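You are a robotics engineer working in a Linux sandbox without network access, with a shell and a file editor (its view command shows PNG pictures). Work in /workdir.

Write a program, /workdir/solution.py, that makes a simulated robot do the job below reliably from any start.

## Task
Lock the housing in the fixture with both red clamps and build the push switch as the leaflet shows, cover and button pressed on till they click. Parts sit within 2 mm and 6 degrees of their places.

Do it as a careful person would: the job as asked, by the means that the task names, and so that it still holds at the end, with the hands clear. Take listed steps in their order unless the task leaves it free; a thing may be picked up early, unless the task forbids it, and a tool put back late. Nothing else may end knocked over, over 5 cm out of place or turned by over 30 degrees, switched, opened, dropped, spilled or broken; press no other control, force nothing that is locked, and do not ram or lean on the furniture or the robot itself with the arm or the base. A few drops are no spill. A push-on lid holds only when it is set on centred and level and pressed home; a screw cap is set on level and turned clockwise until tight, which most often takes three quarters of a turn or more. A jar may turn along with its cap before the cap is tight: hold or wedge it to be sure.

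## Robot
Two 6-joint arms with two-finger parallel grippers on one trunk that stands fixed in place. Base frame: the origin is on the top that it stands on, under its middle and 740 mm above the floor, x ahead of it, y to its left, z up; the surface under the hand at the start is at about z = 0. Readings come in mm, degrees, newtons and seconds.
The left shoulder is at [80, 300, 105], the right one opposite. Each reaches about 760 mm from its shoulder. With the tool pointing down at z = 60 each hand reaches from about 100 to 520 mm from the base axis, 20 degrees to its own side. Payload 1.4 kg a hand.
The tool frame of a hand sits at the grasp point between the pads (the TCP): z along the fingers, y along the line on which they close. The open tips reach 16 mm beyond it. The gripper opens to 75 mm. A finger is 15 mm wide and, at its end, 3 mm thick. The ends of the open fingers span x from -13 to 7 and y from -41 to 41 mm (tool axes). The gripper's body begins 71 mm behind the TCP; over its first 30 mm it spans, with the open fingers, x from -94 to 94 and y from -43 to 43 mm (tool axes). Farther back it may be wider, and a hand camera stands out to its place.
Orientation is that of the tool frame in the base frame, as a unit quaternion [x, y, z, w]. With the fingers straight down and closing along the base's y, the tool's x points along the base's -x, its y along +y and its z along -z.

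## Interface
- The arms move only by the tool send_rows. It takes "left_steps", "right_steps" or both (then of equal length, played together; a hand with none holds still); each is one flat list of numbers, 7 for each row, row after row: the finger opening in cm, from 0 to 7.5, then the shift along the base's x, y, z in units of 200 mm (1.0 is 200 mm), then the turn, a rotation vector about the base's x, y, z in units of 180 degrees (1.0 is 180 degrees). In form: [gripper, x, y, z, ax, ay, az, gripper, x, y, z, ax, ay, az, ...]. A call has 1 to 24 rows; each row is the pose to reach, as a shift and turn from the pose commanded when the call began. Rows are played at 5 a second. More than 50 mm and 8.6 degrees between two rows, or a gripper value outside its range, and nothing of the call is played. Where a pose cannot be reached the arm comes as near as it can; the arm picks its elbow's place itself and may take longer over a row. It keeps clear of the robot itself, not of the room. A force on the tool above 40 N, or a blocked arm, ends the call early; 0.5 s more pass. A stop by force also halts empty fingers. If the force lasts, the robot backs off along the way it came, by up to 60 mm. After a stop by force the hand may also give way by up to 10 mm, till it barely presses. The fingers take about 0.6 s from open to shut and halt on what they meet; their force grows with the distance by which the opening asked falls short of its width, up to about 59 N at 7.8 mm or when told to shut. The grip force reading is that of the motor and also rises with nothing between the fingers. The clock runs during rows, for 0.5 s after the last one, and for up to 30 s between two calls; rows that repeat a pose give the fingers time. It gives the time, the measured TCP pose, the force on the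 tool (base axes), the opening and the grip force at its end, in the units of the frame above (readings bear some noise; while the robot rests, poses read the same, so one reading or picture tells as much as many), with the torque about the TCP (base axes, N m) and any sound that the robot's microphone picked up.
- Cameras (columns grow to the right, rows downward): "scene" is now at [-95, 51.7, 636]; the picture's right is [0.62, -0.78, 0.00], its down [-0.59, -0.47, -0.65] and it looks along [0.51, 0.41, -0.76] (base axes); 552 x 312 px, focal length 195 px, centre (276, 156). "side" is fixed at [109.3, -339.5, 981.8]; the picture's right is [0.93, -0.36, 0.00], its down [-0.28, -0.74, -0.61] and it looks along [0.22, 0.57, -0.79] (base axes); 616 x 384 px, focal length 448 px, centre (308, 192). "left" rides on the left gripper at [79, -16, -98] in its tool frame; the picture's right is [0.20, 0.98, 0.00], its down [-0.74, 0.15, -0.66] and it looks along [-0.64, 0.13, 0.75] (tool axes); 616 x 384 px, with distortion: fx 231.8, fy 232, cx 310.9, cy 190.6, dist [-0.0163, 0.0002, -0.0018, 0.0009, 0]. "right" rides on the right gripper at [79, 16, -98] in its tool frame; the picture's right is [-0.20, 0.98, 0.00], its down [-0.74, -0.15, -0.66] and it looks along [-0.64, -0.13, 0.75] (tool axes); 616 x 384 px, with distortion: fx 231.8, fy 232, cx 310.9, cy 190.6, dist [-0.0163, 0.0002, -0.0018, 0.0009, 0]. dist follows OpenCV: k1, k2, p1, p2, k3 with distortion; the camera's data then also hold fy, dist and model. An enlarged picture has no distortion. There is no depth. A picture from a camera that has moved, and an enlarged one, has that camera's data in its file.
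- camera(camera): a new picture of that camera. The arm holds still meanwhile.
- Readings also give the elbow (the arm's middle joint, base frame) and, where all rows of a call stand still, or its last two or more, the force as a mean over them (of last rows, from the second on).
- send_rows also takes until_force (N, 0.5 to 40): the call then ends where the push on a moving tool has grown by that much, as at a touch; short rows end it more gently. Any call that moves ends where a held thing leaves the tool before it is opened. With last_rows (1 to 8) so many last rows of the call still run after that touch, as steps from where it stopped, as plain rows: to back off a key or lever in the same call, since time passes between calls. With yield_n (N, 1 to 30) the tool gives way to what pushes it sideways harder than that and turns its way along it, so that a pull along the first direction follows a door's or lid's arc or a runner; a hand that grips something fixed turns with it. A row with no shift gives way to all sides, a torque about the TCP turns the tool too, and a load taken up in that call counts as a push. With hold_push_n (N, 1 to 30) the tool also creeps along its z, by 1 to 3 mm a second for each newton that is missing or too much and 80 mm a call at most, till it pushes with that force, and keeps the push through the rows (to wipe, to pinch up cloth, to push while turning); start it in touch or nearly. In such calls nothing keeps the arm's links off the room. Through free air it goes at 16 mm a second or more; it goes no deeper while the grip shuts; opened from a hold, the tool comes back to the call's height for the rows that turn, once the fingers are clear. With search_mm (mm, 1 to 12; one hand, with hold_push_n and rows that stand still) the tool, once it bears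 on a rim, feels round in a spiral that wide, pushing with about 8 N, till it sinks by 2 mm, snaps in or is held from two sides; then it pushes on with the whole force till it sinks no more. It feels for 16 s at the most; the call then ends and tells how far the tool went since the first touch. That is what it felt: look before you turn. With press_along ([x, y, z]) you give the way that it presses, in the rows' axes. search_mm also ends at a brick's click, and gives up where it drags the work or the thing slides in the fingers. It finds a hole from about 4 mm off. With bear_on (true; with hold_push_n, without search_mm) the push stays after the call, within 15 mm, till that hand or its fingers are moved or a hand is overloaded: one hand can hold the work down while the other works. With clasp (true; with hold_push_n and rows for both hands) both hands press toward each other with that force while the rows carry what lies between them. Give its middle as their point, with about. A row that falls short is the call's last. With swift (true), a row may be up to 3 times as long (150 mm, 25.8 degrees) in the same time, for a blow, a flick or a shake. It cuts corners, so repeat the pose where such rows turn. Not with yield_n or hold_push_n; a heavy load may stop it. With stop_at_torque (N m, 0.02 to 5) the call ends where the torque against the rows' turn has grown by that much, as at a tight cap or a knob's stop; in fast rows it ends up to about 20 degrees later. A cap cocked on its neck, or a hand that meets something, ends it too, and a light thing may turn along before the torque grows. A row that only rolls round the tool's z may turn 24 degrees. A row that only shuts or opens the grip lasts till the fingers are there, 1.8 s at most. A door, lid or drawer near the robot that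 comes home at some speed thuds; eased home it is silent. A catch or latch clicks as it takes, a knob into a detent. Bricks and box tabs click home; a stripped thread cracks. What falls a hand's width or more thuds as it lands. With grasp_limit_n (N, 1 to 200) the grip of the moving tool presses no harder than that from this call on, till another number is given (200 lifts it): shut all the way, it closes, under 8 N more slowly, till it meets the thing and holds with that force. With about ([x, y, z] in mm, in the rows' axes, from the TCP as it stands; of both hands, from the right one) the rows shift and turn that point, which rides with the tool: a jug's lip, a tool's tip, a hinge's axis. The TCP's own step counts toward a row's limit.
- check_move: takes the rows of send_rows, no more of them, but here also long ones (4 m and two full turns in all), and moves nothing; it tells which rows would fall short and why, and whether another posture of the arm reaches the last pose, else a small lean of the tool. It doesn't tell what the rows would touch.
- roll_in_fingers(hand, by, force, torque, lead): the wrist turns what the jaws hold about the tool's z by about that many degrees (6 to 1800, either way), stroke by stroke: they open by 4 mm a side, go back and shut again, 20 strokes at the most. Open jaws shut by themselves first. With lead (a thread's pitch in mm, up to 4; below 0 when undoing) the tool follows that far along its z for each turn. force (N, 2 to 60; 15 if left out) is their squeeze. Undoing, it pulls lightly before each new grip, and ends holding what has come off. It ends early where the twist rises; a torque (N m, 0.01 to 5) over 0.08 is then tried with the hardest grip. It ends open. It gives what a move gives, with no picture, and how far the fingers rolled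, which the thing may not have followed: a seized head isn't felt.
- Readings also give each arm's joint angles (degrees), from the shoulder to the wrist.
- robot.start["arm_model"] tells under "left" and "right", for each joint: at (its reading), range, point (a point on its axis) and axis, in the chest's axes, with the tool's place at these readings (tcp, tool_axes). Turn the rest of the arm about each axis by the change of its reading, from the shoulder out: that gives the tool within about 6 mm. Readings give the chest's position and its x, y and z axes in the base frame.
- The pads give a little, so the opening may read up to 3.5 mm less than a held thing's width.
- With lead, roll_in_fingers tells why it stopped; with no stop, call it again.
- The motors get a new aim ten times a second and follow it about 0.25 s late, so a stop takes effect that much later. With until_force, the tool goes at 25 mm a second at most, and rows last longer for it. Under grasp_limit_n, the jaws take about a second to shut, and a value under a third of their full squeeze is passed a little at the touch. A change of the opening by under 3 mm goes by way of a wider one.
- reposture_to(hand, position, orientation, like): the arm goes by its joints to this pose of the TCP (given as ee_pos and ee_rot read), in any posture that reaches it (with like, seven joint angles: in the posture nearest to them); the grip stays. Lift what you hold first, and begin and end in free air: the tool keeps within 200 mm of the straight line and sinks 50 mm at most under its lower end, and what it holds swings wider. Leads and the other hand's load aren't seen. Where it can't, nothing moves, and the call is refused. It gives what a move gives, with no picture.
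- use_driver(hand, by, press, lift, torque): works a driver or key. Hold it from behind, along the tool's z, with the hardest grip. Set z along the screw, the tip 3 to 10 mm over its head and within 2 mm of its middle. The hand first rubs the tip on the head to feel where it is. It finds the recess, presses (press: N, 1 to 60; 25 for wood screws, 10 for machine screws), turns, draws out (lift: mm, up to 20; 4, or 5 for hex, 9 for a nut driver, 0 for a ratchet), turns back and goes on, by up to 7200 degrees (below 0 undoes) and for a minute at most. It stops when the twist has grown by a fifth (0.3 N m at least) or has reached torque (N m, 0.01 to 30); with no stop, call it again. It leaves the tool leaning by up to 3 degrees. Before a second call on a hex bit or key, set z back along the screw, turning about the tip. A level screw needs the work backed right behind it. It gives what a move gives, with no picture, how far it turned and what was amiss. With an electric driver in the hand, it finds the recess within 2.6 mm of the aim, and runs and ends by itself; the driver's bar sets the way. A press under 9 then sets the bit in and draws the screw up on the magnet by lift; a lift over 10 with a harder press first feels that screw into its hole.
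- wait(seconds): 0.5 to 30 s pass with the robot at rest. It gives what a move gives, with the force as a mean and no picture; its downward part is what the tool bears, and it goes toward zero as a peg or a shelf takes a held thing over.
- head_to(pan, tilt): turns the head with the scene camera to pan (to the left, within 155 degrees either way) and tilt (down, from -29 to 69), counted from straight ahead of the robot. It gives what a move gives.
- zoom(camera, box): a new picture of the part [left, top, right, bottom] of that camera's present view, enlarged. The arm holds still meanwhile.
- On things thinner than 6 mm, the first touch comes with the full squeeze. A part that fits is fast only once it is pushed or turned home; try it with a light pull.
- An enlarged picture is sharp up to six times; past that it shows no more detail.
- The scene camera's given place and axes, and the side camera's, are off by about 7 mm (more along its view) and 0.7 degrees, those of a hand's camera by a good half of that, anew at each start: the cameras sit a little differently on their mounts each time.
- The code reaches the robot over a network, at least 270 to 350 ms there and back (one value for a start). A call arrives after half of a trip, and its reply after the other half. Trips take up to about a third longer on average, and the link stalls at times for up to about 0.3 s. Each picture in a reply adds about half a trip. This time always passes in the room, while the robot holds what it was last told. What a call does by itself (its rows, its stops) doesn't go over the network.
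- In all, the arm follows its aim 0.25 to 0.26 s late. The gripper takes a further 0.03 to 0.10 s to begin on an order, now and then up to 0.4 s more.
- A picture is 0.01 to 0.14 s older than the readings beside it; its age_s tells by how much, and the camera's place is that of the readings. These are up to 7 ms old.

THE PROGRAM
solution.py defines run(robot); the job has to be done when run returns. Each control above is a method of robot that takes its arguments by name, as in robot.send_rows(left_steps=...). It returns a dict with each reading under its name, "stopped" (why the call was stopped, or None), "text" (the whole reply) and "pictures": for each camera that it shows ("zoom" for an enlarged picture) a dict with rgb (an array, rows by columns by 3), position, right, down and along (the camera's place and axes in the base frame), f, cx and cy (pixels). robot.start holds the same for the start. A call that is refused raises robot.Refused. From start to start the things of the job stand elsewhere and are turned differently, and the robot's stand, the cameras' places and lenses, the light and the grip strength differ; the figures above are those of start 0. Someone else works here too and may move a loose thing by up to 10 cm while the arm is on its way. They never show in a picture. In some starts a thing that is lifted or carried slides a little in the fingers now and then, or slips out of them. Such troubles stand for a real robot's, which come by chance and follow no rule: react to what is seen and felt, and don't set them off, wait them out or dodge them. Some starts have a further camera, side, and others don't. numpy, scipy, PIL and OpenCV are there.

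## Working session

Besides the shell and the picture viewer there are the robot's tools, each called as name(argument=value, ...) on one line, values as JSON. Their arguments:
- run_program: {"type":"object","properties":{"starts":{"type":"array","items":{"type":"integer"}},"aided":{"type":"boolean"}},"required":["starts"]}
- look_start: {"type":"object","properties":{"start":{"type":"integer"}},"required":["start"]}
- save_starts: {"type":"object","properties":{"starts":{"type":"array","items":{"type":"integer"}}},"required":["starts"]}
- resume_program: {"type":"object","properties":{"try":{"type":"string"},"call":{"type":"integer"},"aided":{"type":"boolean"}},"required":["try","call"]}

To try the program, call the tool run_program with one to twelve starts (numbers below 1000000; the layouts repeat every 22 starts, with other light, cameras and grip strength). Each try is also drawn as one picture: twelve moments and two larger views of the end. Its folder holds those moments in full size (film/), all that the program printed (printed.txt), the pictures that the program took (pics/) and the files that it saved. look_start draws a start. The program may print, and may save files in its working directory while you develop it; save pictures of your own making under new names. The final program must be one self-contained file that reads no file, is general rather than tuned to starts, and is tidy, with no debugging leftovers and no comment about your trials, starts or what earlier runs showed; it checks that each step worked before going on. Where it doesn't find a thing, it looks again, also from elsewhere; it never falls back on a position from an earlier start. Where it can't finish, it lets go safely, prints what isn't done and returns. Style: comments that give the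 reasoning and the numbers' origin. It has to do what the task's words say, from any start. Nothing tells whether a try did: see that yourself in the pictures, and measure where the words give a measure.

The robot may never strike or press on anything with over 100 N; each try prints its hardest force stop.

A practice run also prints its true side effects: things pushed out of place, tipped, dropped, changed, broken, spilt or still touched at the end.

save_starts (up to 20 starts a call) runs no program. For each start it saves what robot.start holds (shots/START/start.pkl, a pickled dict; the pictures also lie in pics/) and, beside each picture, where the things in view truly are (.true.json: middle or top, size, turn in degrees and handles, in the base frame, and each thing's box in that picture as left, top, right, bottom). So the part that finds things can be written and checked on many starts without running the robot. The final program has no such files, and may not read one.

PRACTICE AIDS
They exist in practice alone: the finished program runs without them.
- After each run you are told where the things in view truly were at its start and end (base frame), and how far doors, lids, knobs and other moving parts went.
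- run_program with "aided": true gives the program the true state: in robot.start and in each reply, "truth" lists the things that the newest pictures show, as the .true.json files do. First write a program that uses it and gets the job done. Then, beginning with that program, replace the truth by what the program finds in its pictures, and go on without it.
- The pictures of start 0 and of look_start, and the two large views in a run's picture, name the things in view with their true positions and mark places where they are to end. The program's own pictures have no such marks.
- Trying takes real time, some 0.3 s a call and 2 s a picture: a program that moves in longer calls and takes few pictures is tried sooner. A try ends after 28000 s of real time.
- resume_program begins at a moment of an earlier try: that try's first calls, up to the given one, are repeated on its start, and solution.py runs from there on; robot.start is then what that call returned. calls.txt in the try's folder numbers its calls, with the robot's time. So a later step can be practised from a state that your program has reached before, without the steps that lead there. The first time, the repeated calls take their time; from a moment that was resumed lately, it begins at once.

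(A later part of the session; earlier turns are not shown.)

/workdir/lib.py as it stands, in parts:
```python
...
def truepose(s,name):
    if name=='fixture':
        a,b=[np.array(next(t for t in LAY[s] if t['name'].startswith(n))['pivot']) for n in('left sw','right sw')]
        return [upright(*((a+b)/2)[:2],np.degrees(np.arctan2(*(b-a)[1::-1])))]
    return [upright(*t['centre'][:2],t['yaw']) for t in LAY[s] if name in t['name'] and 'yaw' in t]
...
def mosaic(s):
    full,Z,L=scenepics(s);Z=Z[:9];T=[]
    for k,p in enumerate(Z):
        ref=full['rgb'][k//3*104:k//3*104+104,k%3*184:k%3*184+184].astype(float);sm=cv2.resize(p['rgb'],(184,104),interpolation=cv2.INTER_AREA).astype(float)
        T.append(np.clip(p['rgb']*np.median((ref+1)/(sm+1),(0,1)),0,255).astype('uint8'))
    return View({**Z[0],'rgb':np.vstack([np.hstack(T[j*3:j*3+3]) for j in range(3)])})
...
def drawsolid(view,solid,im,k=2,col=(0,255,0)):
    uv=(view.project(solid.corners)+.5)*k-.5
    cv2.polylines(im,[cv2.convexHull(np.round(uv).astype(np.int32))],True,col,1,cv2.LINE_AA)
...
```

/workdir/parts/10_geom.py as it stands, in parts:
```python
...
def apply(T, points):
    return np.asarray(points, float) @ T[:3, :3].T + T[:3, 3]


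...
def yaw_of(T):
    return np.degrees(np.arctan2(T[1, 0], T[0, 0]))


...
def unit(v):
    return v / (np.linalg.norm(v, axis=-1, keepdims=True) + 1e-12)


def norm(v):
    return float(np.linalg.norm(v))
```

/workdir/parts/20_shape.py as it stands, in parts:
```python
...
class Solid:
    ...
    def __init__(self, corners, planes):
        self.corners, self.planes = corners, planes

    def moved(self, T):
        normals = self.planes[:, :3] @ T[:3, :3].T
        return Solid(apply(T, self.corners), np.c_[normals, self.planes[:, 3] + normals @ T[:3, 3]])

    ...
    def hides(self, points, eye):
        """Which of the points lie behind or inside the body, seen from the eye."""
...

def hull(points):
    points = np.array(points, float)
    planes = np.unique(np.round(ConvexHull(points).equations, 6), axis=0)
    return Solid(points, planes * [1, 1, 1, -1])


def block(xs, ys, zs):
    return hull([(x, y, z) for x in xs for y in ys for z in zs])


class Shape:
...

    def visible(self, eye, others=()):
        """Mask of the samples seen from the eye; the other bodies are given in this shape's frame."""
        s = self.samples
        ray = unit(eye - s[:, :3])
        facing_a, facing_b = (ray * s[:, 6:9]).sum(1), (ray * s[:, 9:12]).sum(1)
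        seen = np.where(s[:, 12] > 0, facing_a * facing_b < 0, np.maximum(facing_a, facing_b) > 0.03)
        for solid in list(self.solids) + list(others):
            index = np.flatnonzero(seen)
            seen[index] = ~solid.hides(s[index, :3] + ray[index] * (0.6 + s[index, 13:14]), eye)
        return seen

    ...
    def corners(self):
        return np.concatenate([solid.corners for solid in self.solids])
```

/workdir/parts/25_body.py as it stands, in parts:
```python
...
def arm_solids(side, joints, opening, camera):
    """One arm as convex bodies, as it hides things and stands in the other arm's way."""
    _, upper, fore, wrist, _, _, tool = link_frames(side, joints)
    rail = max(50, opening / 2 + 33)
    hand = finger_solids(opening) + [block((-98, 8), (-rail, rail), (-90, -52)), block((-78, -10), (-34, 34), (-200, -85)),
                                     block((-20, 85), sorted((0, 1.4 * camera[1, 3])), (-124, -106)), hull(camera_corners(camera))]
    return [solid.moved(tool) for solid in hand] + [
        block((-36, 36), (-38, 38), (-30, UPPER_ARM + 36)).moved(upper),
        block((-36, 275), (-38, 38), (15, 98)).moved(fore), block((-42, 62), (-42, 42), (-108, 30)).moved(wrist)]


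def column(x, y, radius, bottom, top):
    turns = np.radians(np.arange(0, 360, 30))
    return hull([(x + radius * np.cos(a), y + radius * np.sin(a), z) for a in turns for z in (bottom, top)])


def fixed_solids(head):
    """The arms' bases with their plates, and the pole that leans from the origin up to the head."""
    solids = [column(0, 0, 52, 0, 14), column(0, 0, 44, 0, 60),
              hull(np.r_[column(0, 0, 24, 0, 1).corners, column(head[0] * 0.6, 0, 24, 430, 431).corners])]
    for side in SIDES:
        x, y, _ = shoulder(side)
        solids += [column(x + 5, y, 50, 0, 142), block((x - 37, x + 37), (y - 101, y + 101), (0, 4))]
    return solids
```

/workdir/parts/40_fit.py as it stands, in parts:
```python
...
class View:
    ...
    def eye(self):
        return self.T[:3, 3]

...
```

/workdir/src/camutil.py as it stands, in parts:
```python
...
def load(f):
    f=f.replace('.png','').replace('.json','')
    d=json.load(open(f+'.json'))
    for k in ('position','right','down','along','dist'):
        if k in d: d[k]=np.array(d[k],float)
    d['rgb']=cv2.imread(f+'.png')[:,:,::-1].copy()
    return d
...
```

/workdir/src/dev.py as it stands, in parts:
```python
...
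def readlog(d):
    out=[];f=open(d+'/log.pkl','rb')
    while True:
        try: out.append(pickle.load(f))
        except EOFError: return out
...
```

```bash
cd /workdir; cat parts/30_models.py parts/40_fit.py lib.py
```

```text
# ======================================================================================
# The things of the job.  Sizes were measured in close pictures of the hand cameras.
# Each frame has its origin under the middle of the thing.  In the built switch all are turned like
# the fixture: x from the left clamp to the right one, y to the back, where the teal sensor sits.
# ======================================================================================

NEST_FLOOR, NEST_TOP = 59.0, 66.0       # heights of the fixture's nest
HOUSING_TOP = 22.0
CLAMP_PIVOT = 83.0                      # from the middle of the nest
CLAMP_TOP = 98.0


def clamp_pose(end, angle):
    """Pose in the fixture of the left (end -1) or right (+1) clamp; it is open at 0 and shut at 90."""
    return upright(end * CLAMP_PIVOT, 0, -end * angle)


def add_clamp(shape, at):
    shape.body(box(7.8, 29.6, 2), 75.3, CLAMP_TOP - 0.5, bevel=1.2, at=at @ shift(y=-0.9))
    nose = [(-7.9, 9.8), (-7.9, -9.9), (-4.95, -26.7), (4.95, -26.7), (7.9, -9.9), (7.9, 9.8)]
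    shape.slab(apply(at, [(x, y, 75.3) for x, y in nose]), 6.0)
    return shape


def fixture_shape():
    shape = Shape(4.0)
    shape.body(box(330, 122, 8), 0, 9.5, bevel=0.5)
    shape.body(box(208, 104, 10), 47.3, NEST_FLOOR, bevel=0.5)
    shape.body(box(146.5, 76, 6), NEST_FLOOR, NEST_TOP, bevel=0.5)
    shape.pocket(box(132.8, 56.8, key=12.2), 1.5, shift(z=NEST_TOP))
    shape.body(box(32, 12, 2), 64, 76, bevel=1.5, at=shift(-30, 45))
    for y in (-1, 1):
        for x in (-1, 0, 1):
            shape.mark(disc(2.1, 12), shift(45 * x, 33.45 * y, 66.2))
        for x in (-1, 1):
            shape.mark(disc(4.05, 12), shift(92 * x, 40 * y, 59.6))
            shape.mark(disc(5, 12), shift(153 * x, 49.5 * y, 10))
    # Uprights, motor and cable get no edges; they only hide things and stand in the way.
    for inner, outer in ((-104, -122), (104, 126)):
        shape.solids.append(hull([(x, y * half, z) for x in (inner, outer) for y in (-1, 1)
                                  for half, z in ((47, 0), (22, 64))]))
    shape.solids += [block((-104, 104), (-38, 38), (0, 47)), block((-192, -122), (-24, 24), (10, 66)),
                     block((-173, -141), (24, 86), (22, 56)), block((-169, -151), (86, 119), (0, 43))]
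    return shape


def leaflet_shape():
    """An A3 sheet that leans back over its own foot."""
    shape = Shape(14.0)
    shape.slab([(-210, -96, 3), (210, -96, 3), (210, 51, 265), (-210, 51, 265)], 2.0)
    shape.slab([(-210, -96, 2), (210, -96, 2), (210, 96, 2), (-210, 96, 2)], 2.0)
    return shape


def housing_shape():
    shape = Shape(2.5)
    shape.body(box(132, 56, 2, key=12), 0, 8, bevel=0.5, foot=0.8)
    shape.body(box(104, 56, 2), 8, 16, bevel=0.5)
    shape.body(box(98, 50.3), 16, HOUSING_TOP, bevel=1.0)
    shape.pocket(box(26.8, 29.8, key=6.2), 1.0, shift(0, -7, HOUSING_TOP))
    shape.pocket(disc(6.4), 1.0, shift(0, 17, HOUSING_TOP))
    for x in (-1, 1):
        shape.pocket(box(22.8, 29.8, key=6.2), 1.0, shift(34 * x, -7, HOUSING_TOP))
        shape.pocket(box(22.8, 9.8), 1.0, shift(34 * x, 17, HOUSING_TOP))
        shape.mark(disc(2.65, 12), shift(59 * x, 18, 8.4))
    return shape


def contact_shape():
    shape = Shape(1.3)
    shape.body(box(26, 29, 0.7, key=6), 0, 25, bevel=0.6, foot=1.0)
    shape.body(disc(3.5, 16), 25, 39, bevel=0.5)
    for x in (-1, 1):
        shape.mark(box(5, 14), shift(9.5 * x, 2, 25.05))
    return shape


def terminal_shape():
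    shape = Shape(1.3)
    shape.body(box(22, 29, 0.7, key=6), 0, 25, bevel=0.5, foot=1.1)
    for y in (-8, 0, 8):
        shape.mark(disc(3.05, 16), shift(2.1, y, 25))
    return shape


def cord_grip_shape():
    shape = Shape(1.2)
    shape.body(box(22, 9, 0.8), 0, 23.5, bevel=0.5, foot=1.0)
    for end in (-1, 1):
        shape.mark(disc(2.44, 12), shift(7.5 * end, 0, 24))
        shape.mark(disc(3.1, 16), pose(rot_x(90 * end), (0, -4.55 * end, 16.8)))
    return shape


def lamp_shape():
    shape = Shape(1.2)
    shape.body(disc(6), 0, 16, foot=1.0)
    shape.body(disc(5.8), 16, 32, bevel=2.0)
    return shape


def cover_shape():
    shape = Shape(2.2)
    shape.body(box(104, 56, 2), 0, 19, bevel=0.5)
    shape.mark(disc(7.05), shift(0, 17, 19))
    shape.mark(disc(4.7), shift(0, -7, 19))
    return shape


def button_shape():
    shape = Shape(1.5)
    shape.body(disc(12), 0, 15, bevel=1.6, foot=1.0)
    return shape

# ======================================================================================
# Fitting shapes to pictures
# ======================================================================================

def sample_image(image, uv):
    """Bilinear look-up at an array of pixel positions of any shape."""
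    flat = np.asarray(uv, np.float32).reshape(-1, 2)
    padded = np.resize(flat, (-(-len(flat) // 1024) * 1024, 2)).reshape(-1, 1024, 2)
    values = cv2.remap(image, padded, None, cv2.INTER_LINEAR, borderMode=cv2.BORDER_REPLICATE)
    return values.reshape(padded.shape[0] * 1024, -1)[:len(flat)].reshape(uv.shape[:-1] + image.shape[2:])


class View:
    """A picture without distortion, and the camera's pose T in the frame that we work in."""

    def __init__(self, picture):
        self.f, self.centre = float(picture["f"]), np.array([picture["cx"], picture["cy"]], float)
        rgb = np.ascontiguousarray(picture["rgb"][..., :3])
        if "dist" in picture:
            (cx, cy), fy = self.centre, picture["fy"]
            rgb = cv2.undistort(rgb, np.array([[self.f, 0, cx], [0, fy, cy], [0, 0, 1]]),
                                np.array(picture["dist"], float), None,
                                np.array([[self.f, 0, cx], [0, self.f, cy], [0, 0, 1]]))
        self.centre -= 0.5          # the given centre counts from the first pixel's corner
        self.rgb = rgb
        self.smooth = cv2.GaussianBlur(rgb.astype(np.float32), (0, 0), 0.7)
        self.size = np.array(rgb.shape[1::-1])
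        axes = np.array([picture["right"], picture["down"], picture["along"]], float).T
        self.given = pose(Rotation.from_matrix(axes).as_matrix(), picture["position"])
        self.T = self.given

    @property
    def eye(self):
        return self.T[:3, 3]

    def pixels(self, in_camera):
        return self.centre + self.f * in_camera[..., :2] / np.maximum(in_camera[..., 2:], 1.0)

    def project(self, points):
        return self.pixels(apply(inv(self.T), points))

    def inside(self, uv, border=2):
        return ((uv > border) & (uv < self.size - 1 - border)).all(-1)

    def on_plane(self, uv, z):
        """Where the rays through these pixels meet the level plane at height z."""
        xy = (np.asarray(uv, float) - self.centre) / self.f
        ray = np.concatenate([xy, np.ones_like(xy[..., :1])], -1) @ self.T[:3, :3].T
        return self.eye + ray * ((z - self.eye[2]) / np.minimum(ray[..., 2:], -1e-3))

    def edges_of(self, shape, T, seen):
        """For the chosen samples of a shape at T: pixel, unit normal in the picture, the normal
        shift per twist of the shape, and the length that each stands for, in pixels."""
        M = inv(self.T) @ T
        s = shape.samples[seen]
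        P, D = apply(M, s[:, :3]), s[:, 3:6] @ M[:3, :3].T
        z = np.maximum(P[:, 2:], 1.0)
        tangent = self.f * (D[:, :2] - P[:, :2] / z * D[:, 2:]) / z
        normal = unit(tangent[:, ::-1] * [-1, 1])
        gradient = (self.f / z * np.c_[normal, -(normal * P[:, :2] / z).sum(1)]) @ M[:3, :3]
        jacobian = np.c_[gradient, np.radians(np.cross(s[:, :3], gradient))]
        return self.pixels(P), normal, jacobian, np.linalg.norm(tangent, axis=1) * s[:, 14]

    def nearest_edges(self, uv, normal, scale):
        """Search along each normal.  Gives the mean offset of the picture's edges there, weighted by
        their contrast and by a bell of the given width, and how sure (0 to 1) that there is one."""
        reach = int(np.ceil(3 * scale)) + 2
        t = np.arange(-reach - 1, reach + 2, dtype=float)
        line = uv[:, None] + t[:, None] * normal[:, None]
        aside = 1.2 * normal[:, None, ::-1] * [1, -1]
        profile = sum(sample_image(self.smooth, line + k * aside) for k in (-1, 0, 1)) / 3
        slope = np.linalg.norm(profile[:, 2:] - profile[:, :-2], axis=2)
        left, mid, right = slope[:, :-2], slope[:, 1:-1], slope[:, 2:]
        where = t[2:-2] + np.clip(0.5 * (right - left) / np.maximum(2 * mid - left - right, 1e-6), -0.5, 0.5)
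        contrast = np.maximum(mid - 3, 0) / (profile[:, 2:-2].mean(2) + 40)     # 3 grey levels are grain
        peak = (mid >= left) & (mid > right) & (mid > 0.4 * ndimage.maximum_filter1d(mid, 9))   # no halos
        strength = peak * contrast ** 2 / (contrast ** 2 + 0.07 ** 2)
        weight = strength * np.exp(-0.5 * (where / scale) ** 2)
        total = weight.sum(1)
        return (weight * where).sum(1) / (total + 1e-9), np.minimum(total, 1.0)


class Fit:
    """A fitted pose T, the information that the pictures alone gave on it, the share of the
    shape's visible edges that were found (support) and their length in pixels."""

    def __init__(self, T, information, pull, support, length):
        self.T, self.information, self.pull = T, information, pull
        self.support, self.length = support, length


def seen_samples(view, shape, T, others):
    to_shape = inv(T)
    seen = shape.visible(apply(to_shape, view.eye), [solid.moved(to_shape) for solid in others])
    return seen & view.inside(view.project(apply(T, shape.samples[:, :3])), 3)


def fit_shape(views, shape, expected, covariance, others=(), start=None, capture=1.5):
    """Move the shape until its edges lie on those of the pictures.  It is drawn toward the expected
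    pose by the covariance (of a twist in its own frame); the search narrows from capture (mm)
    to under a pixel."""
    T = expected if start is None else start
    prior = np.linalg.inv(covariance)
    for stage in (0, 0, 0.15, 0.3, 0.45, 0.6, 0.7, 0.8, 0.9, 1, 1, 1, 1):
        information, pull, found, length = np.zeros((6, 6)), np.zeros(6), 0.0, 1e-9
        for view in views:
            seen = seen_samples(view, shape, T, others)
            if seen.sum() < 3:
                continue
            wide = np.clip(capture * view.f / norm(view.eye - T[:3, 3]), 1.0, 14.0)
            scale = wide ** (1 - stage) * 0.8 ** stage
            uv, normal, J, span = view.edges_of(shape, T, seen)
            offset, sure = view.nearest_edges(uv, normal, scale)
            # Errors along an edge are alike, so 25 pixels of it count as one measurement.
            w = sure * span / 25 / (0.5 * scale) ** 2
            information += J.T @ (J * w[:, None])
            pull += J.T @ (w * offset)
            found, length = found + sure @ span, length + span.sum()
        step = np.linalg.solve(information + prior, pull - prior @ to_twist(inv(expected) @ T))
        T = T @ from_twist(step)
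    return Fit(T, information, pull - information @ step, found / length, length)

import sys,json,glob,pickle,time;sys.path.insert(0,'/workdir/src')
for f in sorted(glob.glob('/workdir/parts/*.py')): exec(compile(open(f).read(),f,'exec'))
from dev import readlog
np.set_printoptions(precision=2,suppress=True,linewidth=170)
LAY={int(k):v for k,v in json.load(open('/workdir/layouts.json')).items()}
def truepose(s,name):
    if name=='fixture':
        a,b=[np.array(next(t for t in LAY[s] if t['name'].startswith(n))['pivot']) for n in('left sw','right sw')]
        return [upright(*((a+b)/2)[:2],np.degrees(np.arctan2(*(b-a)[1::-1])))]
    return [upright(*t['centre'][:2],t['yaw']) for t in LAY[s] if name in t['name'] and 'yaw' in t]
def scenepics(s):
    L=readlog(glob.glob(f'/workdir/runs/01[12]_start{s}')[0])
    return [r['pictures']['scene'] for n,k,r in L if n=='camera'][0],[r['pictures']['zoom'] for n,k,r in L if n=='zoom'],L
def mosaic(s):
    full,Z,L=scenepics(s);Z=Z[:9];T=[]
    for k,p in enumerate(Z):
        ref=full['rgb'][k//3*104:k//3*104+104,k%3*184:k%3*184+184].astype(float);sm=cv2.resize(p['rgb'],(184,104),interpolation=cv2.INTER_AREA).astype(float)
        T.append(np.clip(p['rgb']*np.median((ref+1)/(sm+1),(0,1)),0,255).astype('uint8'))
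    return View({**Z[0],'rgb':np.vstack([np.hstack(T[j*3:j*3+3]) for j in range(3)])})
def draw(view,shape,T,others=(),k=2,col=(0,255,255),im=None):
    if im is None: im=cv2.resize(view.rgb[:,:,::-1],None,fx=k,fy=k,interpolation=cv2.INTER_CUBIC)
    seen=seen_samples(view,shape,T,others)
    if seen.sum()==0: return im
    uv,n,J,sp=view.edges_of(shape,T,seen);o,sure=view.nearest_edges(uv,n,.8)
    for (u,v),s in zip((uv+.5)*k-.5,sure): cv2.circle(im,(int(round(u*8)),int(round(v*8))),6,col if s>.4 else (255,0,255),-1,cv2.LINE_AA,3)
    return im
def drawsolid(view,solid,im,k=2,col=(0,255,0)):
    uv=(view.project(solid.corners)+.5)*k-.5
    cv2.polylines(im,[cv2.convexHull(np.round(uv).astype(np.int32))],True,col,1,cv2.LINE_AA)
def crop(im,view,P,k,w,h):
    u,v=(view.project(np.array(P,float))*k).astype(int);im=cv2.copyMakeBorder(im,h,h,w,w,cv2.BORDER_CONSTANT);u=np.clip(u,0,im.shape[1]-2*w);v=np.clip(v,0,im.shape[0]-2*h);return im[v+h-h//2:v+h+h-h//2,u+w-w//2:u+w+w-w//2]
```

```bash
cd /workdir; cat src/dev.py src/kin.py; python -c "
import json
L=json.load(open('layouts.json'))
for t in L['0']: print(t)
"; ls; ls runs | head -50
```

```text
import numpy as np,pickle,time
from kin import *
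class Log:
    def __init__(s,robot): s._r=robot;s.start=robot.start;s.Refused=robot.Refused;s.f=open('log.pkl','wb');s.t0=time.time();pickle.dump(('start',{},robot.start),s.f)
    def __getattr__(s,n):
        def call(**kw):
            r=getattr(s._r,n)(**kw);pickle.dump((n,kw,r),s.f);s.f.flush();return r
        return call
    def note(s,**kw): pickle.dump(('note',kw,None),s.f);s.f.flush()
def readlog(d):
    out=[];f=open(d+'/log.pkl','rb')
    while True:
        try: out.append(pickle.load(f))
        except EOFError: return out
class Arm:
    def __init__(s,robot,side):
        s.r=robot;s.side=side;s.grip=7.5;s.upd(robot.start);s.cmd=s.T.copy()
    def upd(s,r):
        s.last=r;s.T=pose(Rot.from_quat(r[s.side+'_ee_rot']).as_matrix(),r[s.side+'_ee_pos'])
        s.a=joints(s.side,r[s.side+'_joint angles']);s.f=np.array(r[s.side+'_wrist_force'])
    def rows(s,Ts,**kw):
        for i in range(0,len(Ts),24):
            rows=[]
            for T in Ts[i:i+24]:
                rows+=[s.grip,*((T[:3,3]-s.cmd[:3,3])/200),*(Rot.from_matrix(T[:3,:3]@s.cmd[:3,:3].T).as_rotvec()/np.pi)]
            r=s.r.send_rows(**{s.side+'_steps':[float(x) for x in rows]},**kw);s.upd(r);s.cmd=T.copy()
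            if r['stopped']: print('STOP',r['stopped']);break
        return r
    def goj(s,a,hold=1,**kw):
        a0=ik(s.side,s.cmd);n=1
        while True:
            Ts=[fk(s.side,a0+(a-a0)*t) for t in np.linspace(0,1,n+1)]
            if all(np.linalg.norm(A[:3,3]-B[:3,3])<40 and Rot.from_matrix(A[:3,:3]@B[:3,:3].T).magnitude()<.14 for A,B in zip(Ts,Ts[1:])):break
            n+=1
        return s.rows(Ts[1:]+[Ts[-1]]*hold,**kw)
    def go(s,T,**kw):
        a=ik(s.side,T);assert margin(a)>0,a
        return s.goj(a,**kw)
    def cam(s): return s.T@camtool(s.side)
    def zoom(s,P,z):
        d=(inv(s.cam())@np.r_[P,1])[:3];u=310.9+231.8*d[0]/d[2];v=190.6+232*d[1]/d[2]
        w=616/z;h=384/z;u=np.clip(u,w/2,616-w/2);v=np.clip(v,h/2,384-h/2)
        return s.r.zoom(camera=s.side,box=[float(u-w/2),float(v-h/2),float(u+w/2),float(v+h/2)])
def zoomat(robot,cam,pic,P,z):
    d=np.array(P)-pic['position']
    u=pic['cx']+pic['f']*d@pic['right']/(d@pic['along']);v=pic['cy']+pic['f']*d@pic['down']/(d@pic['along'])
    H,W=pic['rgb'].shape[:2];w=W/z;h=H/z
    u=np.clip(u,w/2,W-w/2);v=np.clip(v,h/2,H-h/2)
    return robot.zoom(camera=cam,box=[float(u-w/2),float(v-h/2),float(u+w/2),float(v+h/2)])
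import numpy as np
from scipy.spatial.transform import Rotation as Rot
def Rx(d):
    c,s=np.cos(np.radians(d)),np.sin(np.radians(d)); return np.array([[1,0,0],[0,c,-s],[0,s,c]])
def Ry(d):
    c,s=np.cos(np.radians(d)),np.sin(np.radians(d)); return np.array([[c,0,s],[0,1,0],[-s,0,c]])
def Rz(d):
    c,s=np.cos(np.radians(d)),np.sin(np.radians(d)); return np.array([[c,-s,0],[s,c,0],[0,0,1]])
def pose(R=None,p=(0,0,0)):
    T=np.eye(4)
    if R is not None: T[:3,:3]=R
    T[:3,3]=p
    return T
def inv(T): return pose(T[:3,:3].T,-T[:3,:3].T@T[:3,3])
DOWN=np.diag([-1.,1,-1])
BASE={'left':np.array([60,300,105.]),'right':np.array([60,-300,105.])}
LO=np.array([-148,-88,-88,-178,-88,-118.]);HI=np.array([148,118,85,-2,88,118.])
def chain(side,a):
    T1=pose(Rz(a[0]),BASE[side]);T2=T1@pose(Ry(a[1]),(20,0,0));T3=T2@pose(Ry(a[2]),(0,0,264))
    T4=T3@pose(Ry(a[3]),(245,0,60));T5=T4@pose(Rx(a[4]),(0,0,-74));T6=T5@pose(Rz(a[5]))
    return [T1,T2,T3,T4,T5,T6,T6@pose(DOWN,(-44,0,-166.3))]
def fk(side,a): return chain(side,a)[-1]
def ik(side,T):
    W=T[:3,3]-T[:3,:3]@[44,0,166.3]-BASE[side]
    a1=np.degrees(np.arctan2(W[1],W[0]))
    M=Rz(-a1)@T[:3,:3]@DOWN
    th=np.arctan2(M[0,2],M[2,2]);a5=np.degrees(np.arcsin(np.clip(-M[1,2],-1,1)));a6=np.degrees(np.arctan2(M[1,0],M[1,1]))
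    r=np.hypot(W[0],W[1])+74*np.sin(th)-20;z=W[2]+74*np.cos(th)
    d=np.hypot(r,z);l=np.hypot(245,60)
    if d>264+l-1e-6 or d<30: return None
    a2=90-np.degrees(np.arctan2(z,r)+np.arccos((d*d+264**2-l*l)/(2*d*264)))
    a3=90+np.degrees(np.arctan2(60,245)-np.arccos((264**2+l*l-d*d)/(2*264*l)))
    return np.array([a1,a2,a3,np.degrees(th)-a2-a3,a5,a6])
def margin(a): return -99 if a is None else min((a-LO).min(),(HI-a).min())
def joints(side,q):
    s=1 if side=='left' else -1
    return np.array([-s*q[0],q[1],q[3]-90,q[4]-90,s*(q[5]-90),s*q[6]])
def camtool(side):
    s=1 if side=='left' else -1
    R=Rot.from_matrix(np.array([[.2028*s,.9792,-.0005],[-.7385,.153*s,-.6568],[-.643,.133*s,.7543]]).T).as_matrix()
    return pose(R,(78.7,-16.2*s,-98))
{'name': 'long switch housing', 'centre': [477.0, 576.0, 11.0], 'size': [132.0, 56.0, 22.0], 'yaw': 173.0, 'tilt': 0, 'foot_top_z': [0.0, 22.0]}
{'name': 'orange mains terminal', 'centre': [598.0, 337.0, 13.0], 'size': [22.0, 29.0, 25.0], 'yaw': 164.0, 'tilt': 0, 'foot_top_z': [0.0, 25.0]}
{'name': 'green load terminal', 'centre': [214.0, -23.0, 13.0], 'size': [22.0, 29.0, 25.0], 'yaw': -57.0, 'tilt': 0, 'foot_top_z': [0.0, 25.0]}
{'name': 'contact unit', 'centre': [488.0, 197.0, 20.0], 'size': [26.0, 29.0, 39.0], 'yaw': -150.0, 'tilt': 0, 'foot_top_z': [0.0, 39.0]}
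{'name': 'cord grip', 'centre': [415.0, 125.0, 12.0], 'size': [22.0, 9.0, 24.0], 'yaw': 173.0, 'tilt': 0, 'foot_top_z': [0.0, 24.0]}
{'name': 'cord grip', 'centre': [215.0, 177.0, 12.0], 'size': [22.0, 9.0, 24.0], 'yaw': -44.0, 'tilt': 0, 'foot_top_z': [0.0, 24.0]}
{'name': 'pilot lamp', 'centre': [683.0, 332.0, 16.0], 'size': [12.0, 12.0, 32.0], 'yaw': 21.0, 'tilt': 0, 'foot_top_z': [0.0, 32.0]}
{'name': 'switch cover', 'centre': [207.0, 296.0, 10.0], 'size': [104.0, 56.0, 19.0], 'yaw': -114.0, 'tilt': 0, 'foot_top_z': [0.0, 19.0]}
{'name': 'button cap', 'centre': [203.0, 67.0, 8.0], 'size': [24.0, 24.0, 15.0], 'yaw': 105.0, 'tilt': 0, 'foot_top_z': [0.0, 15.0]}
{'name': 'left swing clamp', 'centre': [442.0, 270.0, 83.0], 'handles': [[443.0, 268.0, 91.0]], 'moves': 'turns', 'axis': [0.0, 0.0, 1.0], 'pivot': [444.0, 267.0, 71.0], 'now': 0.0, 'shut_open': [90.0, 0.0]}
{'name': 'right swing clamp', 'centre': [324.0, 152.0, 83.0], 'handles': [[326.0, 151.0, 91.0]], 'moves': 'turns', 'axis': [0.0, 0.0, -1.0], 'pivot': [327.0, 150.0, 71.0], 'now': 0.0, 'shut_open': [90.0, 0.0]}
{'name': 'leaflet', 'centre': [538.0, -27.0, 133.0], 'size': [420.0, 193.0, 265.0], 'yaw': -136.0, 'tilt': 0, 'foot_top_z': [0.0, 265.0]}
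ba.py
ba2.py
ba3.py
cal0.py
dims.py
dimsfinger.py
dimsfix.py
layouts.json
lib.py
mktruth.py
mont.py
parts
pics
runs
shots
solution.py
src
start0
stiff.py
t1.py
t2.py
tab.py
v
002_start1
004_start0
005_start0
006_start0
007_start0
008_start0
009_start0
010_start0
011_start0
011_start1
011_start10
011_start2
011_start3
011_start4
011_start5
011_start6
011_start7
011_start8
011_start9
012_start11
012_start12
012_start13
012_start14
012_start15
012_start16
012_start17
012_start18
012_start19
012_start20
012_start21
013_start0
```

```bash
cd /workdir; cat > /tmp/t.py <<'E'
from lib import *
for s in range(22):
    F=truepose(s,'fixture')[0];Lf=truepose(s,'leaflet')
    out=f"{s:2d} fix({F[0,3]:.0f},{F[1,3]:.0f},{yaw_of(F):.0f}) "
    for n in ['leaflet','housing','contact','orange','green','cord','lamp','cover','button']:
        out+=n[:4]+''.join(f"({T[0,3]:.0f},{T[1,3]:.0f},{yaw_of(T):.0f})" for T in truepose(s,n))+' '
    print(out)
E
PYTHONPATH=. python /tmp/t.py
```

```text
Traceback (most recent call last):
  File "/tmp/t.py", line 1, in <module>
    from lib import *
  File "/workdir/lib.py", line 2, in <module>
    for f in sorted(glob.glob('/workdir/parts/*.py')): exec(compile(open(f).read(),f,'exec'))
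                                                       ~~~~^^^^^^^^^^^^^^^^^^^^^^^^^^^^^^^^^^
  File "/workdir/parts/10_geom.py", line 1, in <module>
    import cv2
ModuleNotFoundError: No module named 'cv2'
```

```bash
cd /workdir; echo $PYTHONPATH; which python; cp /tmp/t.py t3.py; python t3.py
```

```text
/bin/python
 0 fix(386,208,-135) leaf(538,-27,-136) hous(477,576,173) cont(488,197,-150) oran(598,337,164) gree(214,-23,-57) cord(415,125,173)(215,177,-44) lamp(683,332,21) cove(207,296,-114) butt(203,67,105) 
 1 fix(314,138,-135) leaf(491,-89,-130) hous(637,475,-94) cont(590,338,-142) oran(592,257,140) gree(138,244,112) cord(126,33,142)(88,141,165) lamp(491,246,105) cove(185,-47,39) butt(361,24,51) 
 2 fix(350,174,-135) leaf(581,-19,-141) hous(644,481,-33) cont(200,350,-30) oran(440,376,-13) gree(293,239,84) cord(160,62,-110)(141,106,14) lamp(451,173,155) cove(319,-12,61) butt(145,-41,166) 
 3 fix(386,208,-135) leaf(562,-23,-136) hous(577,428,150) cont(709,512,-78) oran(468,590,151) gree(291,254,-45) cord(370,44,140)(264,-31,-114) lamp(470,404,-81) cove(154,56,165) butt(81,-125,-103) 
 4 fix(275,170,-90) leaf(546,-3,-93) hous(367,518,-26) cont(139,241,44) oran(200,550,-154) gree(390,179,148) cord(174,89,-45)(290,-134,-104) lamp(291,364,81) cove(93,130,112) butt(359,108,68) 
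 5 fix(314,138,-135) leaf(524,-93,-125) hous(153,174,100) cont(478,437,152) oran(702,349,-161) gree(146,-46,-113) cord(434,97,26)(230,-212,108) lamp(491,246,-18) cove(324,-30,33) butt(105,-127,115) 
 6 fix(275,170,-90) leaf(589,111,-81) hous(463,559,77) cont(361,154,23) oran gree(332,-269,56) cord(388,64,-169)(241,-143,179) lamp(75,499,103) cove(147,79,34) butt(303,-61,-13) 
 7 fix(314,138,-135) leaf(522,-12,-150) hous(701,231,-84) cont(451,342,-34) oran(619,459,115) gree(281,231,133) cord(133,-28,39)(87,-154,-118) lamp(535,486,67) cove(111,138,-143) butt(31,181,-120) 
 8 fix(225,220,-90) leaf(461,259,-94) hous(206,488,30) cont(113,372,135) oran(401,570,-87) gree(146,52,20) cord(352,-226,84)(428,-163,-58) lamp(324,356,-137) cove(-15,151,-36) butt(217,-97,-14) 
 9 fix(275,170,-90) leaf(560,121,-96) hous(74,551,141) cont(264,479,109) oran(368,383,142) gree(147,-117,165) cord(97,58,-127)(347,-119,-46) lamp(345,621,-104) cove(117,137,15) butt(325,-7,44) 
10 fix(386,208,-135) leaf(580,-26,-144) hous(558,455,94) cont(682,376,84) oran(812,404,11) gree(390,60,74) cord(422,103,1)(145,61,-1) lamp(356,468,-160) cove(203,242,-52) butt(192,-159,95) 
11 fix(386,208,-135) leaf(519,-23,-150) hous(567,532,-137) cont(569,361,8) oran(670,538,-19) gree(281,218,-111) cord(275,340,-107)(210,87,98) lamp(338,385,-138) cove(139,25,88) butt(234,-116,-90) 
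12 fix(386,208,-135) leaf(560,-70,-140) hous(540,441,23) cont(380,353,11) oran(667,539,-74) gree(267,228,111) cord(201,-113,143)(111,147,140) lamp(639,260,-21) cove(265,12,-77) butt(90,104,-144) 
13 fix(386,208,-135) leaf(582,-25,-134) hous(261,273,79) cont(513,465,78) oran(632,439,55) gree(445,64,-176) cord(335,57,49)(257,42,-114) lamp(652,258,-75) cove(276,-102,-123) butt(229,75,125) 
14 fix(386,208,-135) leaf(595,2,-145) hous(416,438,-153) cont(601,269,71) oran(637,511,58) gree(441,149,-67) cord(141,-142,63)(360,14,-130) lamp(717,473,-82) cove(199,29,-91) butt(216,-167,-176) 
15 fix(314,208,-135) leaf(513,-28,-131) hous(463,528,75) cont(622,487,30) oran(260,355,-69) gree(410,128,150) cord(306,77,-144)(190,278,-28) lamp(273,285,112) cove(256,4,61) butt(130,10,-25) 
16 fix(314,138,-135) leaf(449,-127,-103) hous(331,396,20) cont(518,344,-15) oran(547,194,-17) gree(381,85,-103) cord(211,219,-107)(193,120,23) lamp(460,264,93) cove(153,-112,-108) butt(182,-236,-148) 
17 fix(386,208,-135) leaf(564,2,-141) hous(712,473,-25) cont(534,190,-47) oran(613,435,127) gree(250,-7,-51) cord(213,25,113)(197,144,162) lamp(646,275,-15) cove(135,64,39) butt(135,204,-26) 
18 fix(357,-180,-45) leaf(601,-60,-44) hous(97,98,58) cont(127,-131,63) oran(197,-207,85) gree(525,-251,175) cord(369,-42,34)(733,-338,58) lamp(155,186,5) cove(767,-407,-141) butt(301,-515,90) 
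19 fix(386,208,-135) leaf(602,-27,-134) hous(602,338,-16) cont(595,507,-58) oran(668,587,13) gree(426,86,-75) cord(165,2,-2)(202,244,-103) lamp(349,328,150) cove(229,52,136) butt(100,-13,-170) 
20 fix(386,208,-135) leaf(574,-31,-140) hous(781,487,-98) cont(589,591,27) oran(630,487,-120) gree(293,262,-3) cord(418,132,-41)(299,5,-170) lamp(377,416,137) cove(155,74,-130) butt(212,-80,-138) 
21 fix(286,-180,-45) leaf(550,-4,-48) hous(265,-337,-86) cont(133,119,149) oran(-11,-94,-75) gree(290,-33,147) cord(425,-326,-113)(578,-489,-96) lamp(150,-17,141) cove(670,-380,62) butt(504,-503,36) 
```

View /workdir/start0/pics/000_side.png

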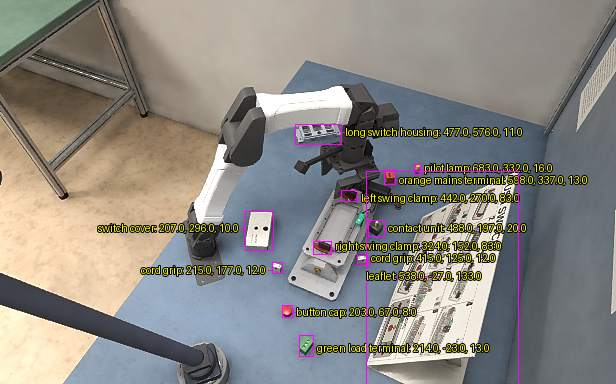

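```bash
cd /workdir; cat ba3.py | head -70; cat cal0.py; python - <<'E'
import pickle
s=pickle.load(open('shots/0/start.pkl','rb'))
print([k for k in s]); print({k:v for k,v in s['pictures']['left'].items() if k!='rgb'}); print(s['left_ee_pos'],s['left_ee_rot'],s['left_joint angles'])
from lib import *
L=readlog('runs/010_start0')
for n,k,r in L[3:8]:
    if r: print(n,{a:(b if a!='pictures' else {c:{e:f for e,f in d.items() if e!='rgb'} for c,d in b.items()}) for a,b in r.items() if not a.startswith('right') and a!='truth'} if n=='zoom' else r['text'][:900])
E
```

```text
from ba import *
L=readlog('runs/009_start0');pics=[r['pictures']['zoom'] for n,k,r in L if n=='zoom'][:60]
cmd=np.array([k['cmd'] for n,k,r in L if n=='note']);moves=[r for n,k,r in L if n=='send_rows'][2:62]
F=pose(Rz(-135),(385.5,208.5,0))
def model(m):
    return np.array([(x,y,m[2]) for x in(-m[0],0,m[0]) for y in(-m[1],m[1])]+[(x,y,m[5]) for x in(-m[3],m[3]) for y in(-m[4],m[4])],float)
m0=np.array([45.3,33.75,66.5,92.7,40.35,59.75]);RAD=np.array([2.2]*6+[4]*4);P=model(m0)
obs=[match(p,inv(campose(p))@F,P,RAD) for p in pics];print([len(o[1]) for o in obs])
Ac=np.array([ik('left',campose(p)@inv(camtool('left'))) for p in pics])
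Ae=np.array([joints('left',r['left_joint angles']) for r in moves])
print('cam-enc',(Ac-Ae).std(0),[np.corrcoef((Ac-Ae)[:,j],(cmd-Ae)[:,j])[0,1].round(2) for j in range(6)])
def play(A,b):
    y=A[0].copy();o=[]
    for a in A: y=np.clip(y,a-abs(b),a+abs(b));o.append(y-a)
    return np.array(o)
for name,A in (('cam',Ac),('enc',Ae)):
  for mode in ('none','lin','play','both'):
    def res(x):
        D=A+x[:6]+(mode in('lin','both'))*x[12:18]*(cmd-A)+(mode in('play','both'))*play(A,x[18:24])
        r=[x[:6]/5,x[6:12]/[10,10,10,2,2,2],x[12:24]/2]
        for i in range(3,60): r.append((project(pics[i],inv(fk('left',D[i])@camtool('left')@dT(x[6:12]*[1,1,1,.01745,.01745,.01745]))@F,P[obs[i][1]])-obs[i][2]).ravel())
        return np.concatenate(r)
    s=least_squares(res,np.r_[np.zeros(18),np.ones(6)*.15],loss='soft_l1',f_scale=1,max_nfev=20);x=s.x
    print(name,mode,'rms',np.sqrt(np.mean(s.fun[24:]**2)).round(2),'lin',x[12:18],'play',x[18:24])
for i in range(10,34): print(cmd[i,[0,3,4]]-cmd[0,[0,3,4]],Ae[i,[0,3,4]]-cmd[0,[0,3,4]],Ac[i,[0,3,4]]-cmd[0,[0,3,4]])
import sys;sys.path.insert(0,'src')
from dev import *;from vis import *
def dT(x): return pose(Rot.from_rotvec(x[3:]).as_matrix(),x[:3])
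def torque(a):
    C=chain('left',a);ms=[(1,(0,0,130),1.2),(2,(130,0,50),.9),(3,(20,0,-50),.4),(4,(0,0,-20),.4),(5,(-10,0,-70),.7)]
    ax=[2,1,1,1,0,2];t=np.zeros(6)
    for j in range(6):
        for l,c,m in ms:
            if l>=j: t[j]+=np.cross((C[l]@np.r_[c,1])[:3]-C[j][:3,3],[0,0,-9.81e-3*m])@C[j][:3,ax[j]]
    return t
def truecam(p):
    a=ik('left',campose(p)@inv(camtool('left')))
    a=a+[-.54,1.92,1.95,.49,2.12,.74]+np.array([0,-.16,-.38,.36,-1.83,-2.91])*torque(a)
    return fk('left',a)@camtool('left')@dT(np.r_[-.09,2.09,-2.56,np.radians([-.44,-.11,-.24])])
YAW=dict(cover=-114,cord=-44,button=105,green=-57,housing=173,contact=-150,lamp=21,orange=164)
def partpics():
    out={}
    for n,k,r in readlog('runs/010_start0'):
        if n=='note': name=k['name'];F=pose(Rz(YAW[name]),(*k['P'][:2],0))
        if n=='zoom' and k['camera']=='left': p=r['pictures']['zoom'];out.setdefault(name,[]).append((p,inv(truecam(p))@F))
    return out
['stopped', 'text', 'clock', 'left_ee_pos', 'left_ee_rot', 'left_wrist_force', 'left_torque', 'left_opening', 'left_gripper_force', 'left_joint angles', 'left_elbow', 'right_ee_pos', 'right_ee_rot', 'right_wrist_force', 'right_torque', 'right_opening', 'right_gripper_force', 'right_joint angles', 'right_elbow', 'chest position', 'chest axes', 'head pan, tilt', 'pictures', 'arm_model']
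{'position': array([321.1, 278.9, 221.4]), 'right': array([-0.2095,  0.9778, -0.0072]), 'down': array([0.7465, 0.1646, 0.6448]), 'along': array([ 0.6317,  0.1297, -0.7644]), 'f': 231.8, 'cx': 310.9, 'cy': 190.6, 'fy': 232.0, 'dist': array([-0.0163,  0.0002, -0.0018,  0.0009,  0.    ]), 'model': 'radial', 'age_s': 0.025}
[397.7, 294.5, 122.2] [-0.003, 1.0, -0.006, -0.007] [0.5, 25.4, 0.0, 74.2, 81.2, 89.3, 0.8]
camera taken
send_rows clock: 10.5
left_ee_pos: [293.0, 38.4, 377.5]
left_ee_rot: [-0.174, -0.581, 0.648, -0.461]
left_wrist_force: [4.4, -1.2, 2.9]
left_mean force: [3.47, -1.04, 3.51]
left_torque: [0.04, 0.08, 0.07]
left_opening: 40.0
left_gripper_force: 0.1
left_joint angles: [24.3, -26.3, 0.0, 130.6, -36.2, 45.2, 53.7]
left_elbow: [-27.1, 341.9, 344.7]
right_ee_pos: [306.4, -295.4, 128.2]
right_ee_rot: [0.002, 1.0, 0.005, 0.0]
right_wrist_force: [-0.1, -0.9, 0.0]
right_mean force: [-0.09, 0.14, 0.21]
right_torque: [-0.01, -0.03, -0.03]
right_opening: 74.8
right_gripper_force: 0.1
right_joint angles: [0.5, 3.9, 0.0, 99.8, 76.2, 89.4, 0.7]
right_elbow: [99.1, -298.6, 369.0]
left joints allow a turn about the tool's z of: [160.0, -60.0]
chest position: [0.0, -0.2, 105.0]
chest axes: [[1.0, 0.0, 0.0], [0.0, 1.0, 0.0], [0.0, 0.0, 1.0]]
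head pan, tilt: [20.0, 45.1]
zoom {'stopped': None, 'text': '3.50 times; it has an f, cx and cy of its own', '3.50 times; it has an f, cx and cy of its own': '', 'pictures': {'zoom': {'position': array([-78.3,  29.8, 642.1]), 'right': array([ 0.34, -0.94,  0.  ]), 'down': array([-0.67, -0.24, -0.71]), 'along': array([ 0.66,  0.24, -0.71]), 'f': 682.8, 'cx': 139.1, 'cy': 251.8, 'age_s': 0.029}}}
zoom {'stopped': None, 'text': '6.00 times; it has an f, cx and cy of its own', '6.00 times; it has an f, cx and cy of its own': '', 'pictures': {'zoom': {'position': array([-78.3,  29.8, 642.1]), 'right': array([ 0.34, -0.94,  0.  ]), 'down': array([-0.67, -0.24, -0.71]), 'along': array([ 0.66,  0.24, -0.71]), 'f': 1171.2, 'cx': 13.8, 'cy': 325.8, 'age_s': 0.035}}}
send_rows clock: 17.4
left_ee_pos: [262.4, 62.5, 399.7]
left_ee_rot: [0.553, 0.295, -0.13, 0.768]
left_wrist_force: [3.4, 1.4, 2.4]
left_mean force: [2.92, 0.89, 2.68]
left_torque: [-0.05, -0.02, -0.11]
left_opening: 40.0
left_gripper_force: 0.1
left_joint angles: [37.6, -44.5, 0.0, 130.3, -10.6, 57.1, -44.1]
left_elbow: [-72.3, 401.7, 298.5]
right_ee_pos: [306.4, -295.5, 128.1]
right_ee_rot: [0.002, 1.0, 0.005, 0.0]
right_wrist_force: [0.0, -0.4, 0.7]
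right_mean force: [0.18, 0.17, 0.03]
right_torque: [0.01, 0.04, -0.01]
right_opening: 74.8
right_gripper_force: 0.2
right_joint angles: [0.5, 3.9, 0.0, 99.8, 76.2, 89.4, 0.7]
right_elbow: [99.1, -298.6, 369.0]
left joints allow a turn about the tool's z of: [70.0, -150.0]
chest position: [0.0, -0.2, 105.0]
chest axes: [[1.0, 0.0, 0.0], [0.0, 1.0, 0.0], [0.0, 0.0, 1.0]]
head pan, tilt: [20.0, 45.1]
```

```bash
cd /workdir
python - <<'E'
import re
p='parts/20_shape.py';s=open(p).read()
s=s.replace('''        self.corners, self.planes = corners, planes

''','''        self.corners, self.planes = corners, planes
        self.middle = (corners.min(0) + corners.max(0)) / 2
        self.radius = np.linalg.norm(corners - self.middle, axis=1).max()

''')
s=s.replace('''def hull(points):''','''def hidden(points, eye, solids):
    """Which of the points are hidden by any of the bodies.  Only rays that pass near one are traced."""
    rays, result = unit(points - eye), np.zeros(len(points), bool)
    for solid in solids:
        toward = solid.middle - eye
        tangent = toward @ toward - solid.radius ** 2
        near = np.flatnonzero(~result & (rays @ toward > (np.sqrt(tangent) if tangent > 0 else -np.inf)))
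        if len(near):
            result[near] = solid.hides(points[near], eye)
    return result


def hull(points):''')
a=s.index('    def visible(self');b=s.index('    @property\n    def corners')
s=s[:a]+'''    def visible(self, eye, T=np.eye(4), others=()):
        """Mask of the samples seen from the eye, with the shape at T among other bodies."""
        s, own_eye = self.samples, apply(inv(T), eye)
        ray = unit(own_eye - s[:, :3])
        facing_a, facing_b = (ray * s[:, 6:9]).sum(1), (ray * s[:, 9:12]).sum(1)
        seen = np.where(s[:, 12] > 0, facing_a * facing_b < 0, np.maximum(facing_a, facing_b) > 0.03)
        lifted = s[:, :3] + ray * (0.6 + s[:, 13:14])
        seen[seen] = ~hidden(lifted[seen], own_eye, self.solids)
        seen[seen] = ~hidden(apply(T, lifted[seen]), eye, others)
        return seen

'''+s[b:]
open(p,'w').write(s)
p='parts/40_fit.py';s=open(p).read()
s=s.replace('''    to_shape = inv(T)
    seen = shape.visible(apply(to_shape, view.eye), [solid.moved(to_shape) for solid in others])
    return seen & view.inside''','''    return shape.visible(view.eye, T, others) & view.inside''')
open(p,'w').write(s)
p='parts/25_body.py';s=open(p).read()
s=s.replace('''def fixed_solids(head):
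    """The arms' bases with their plates, and the pole that leans from the origin up to the head."""''','''def fixed_solids():
    """The arms' bases with their plates, and the pole that leans back from the origin up to the head."""''')
s=s.replace("column(head[0] * 0.6, 0, 24, 430, 431)","column(-140, 0, 24, 450, 451)")
s=s.replace("block((-42, 62), (-42, 42), (-108, 30))","block((-42, 70), (-42, 42), (-120, 30))")
open(p,'w').write(s)
E
cat > t3.py <<'E'
from lib import *
cams=pickle.load(open('v/scenecams.pkl','rb'))
out=[]
for s in (18,4):
    v=mosaic(s);v.T=cams[s]
    im=v.rgb[:,:,::-1].copy()
    for sol in fixed_solids()[:3]: drawsolid(v,sol,im,1)
    out.append(im[440:,500:1150])
cv2.imwrite('v/a.png',np.hstack(out))
E
rm -f v/a.png; python t3.py
```

```text
(no output)
```

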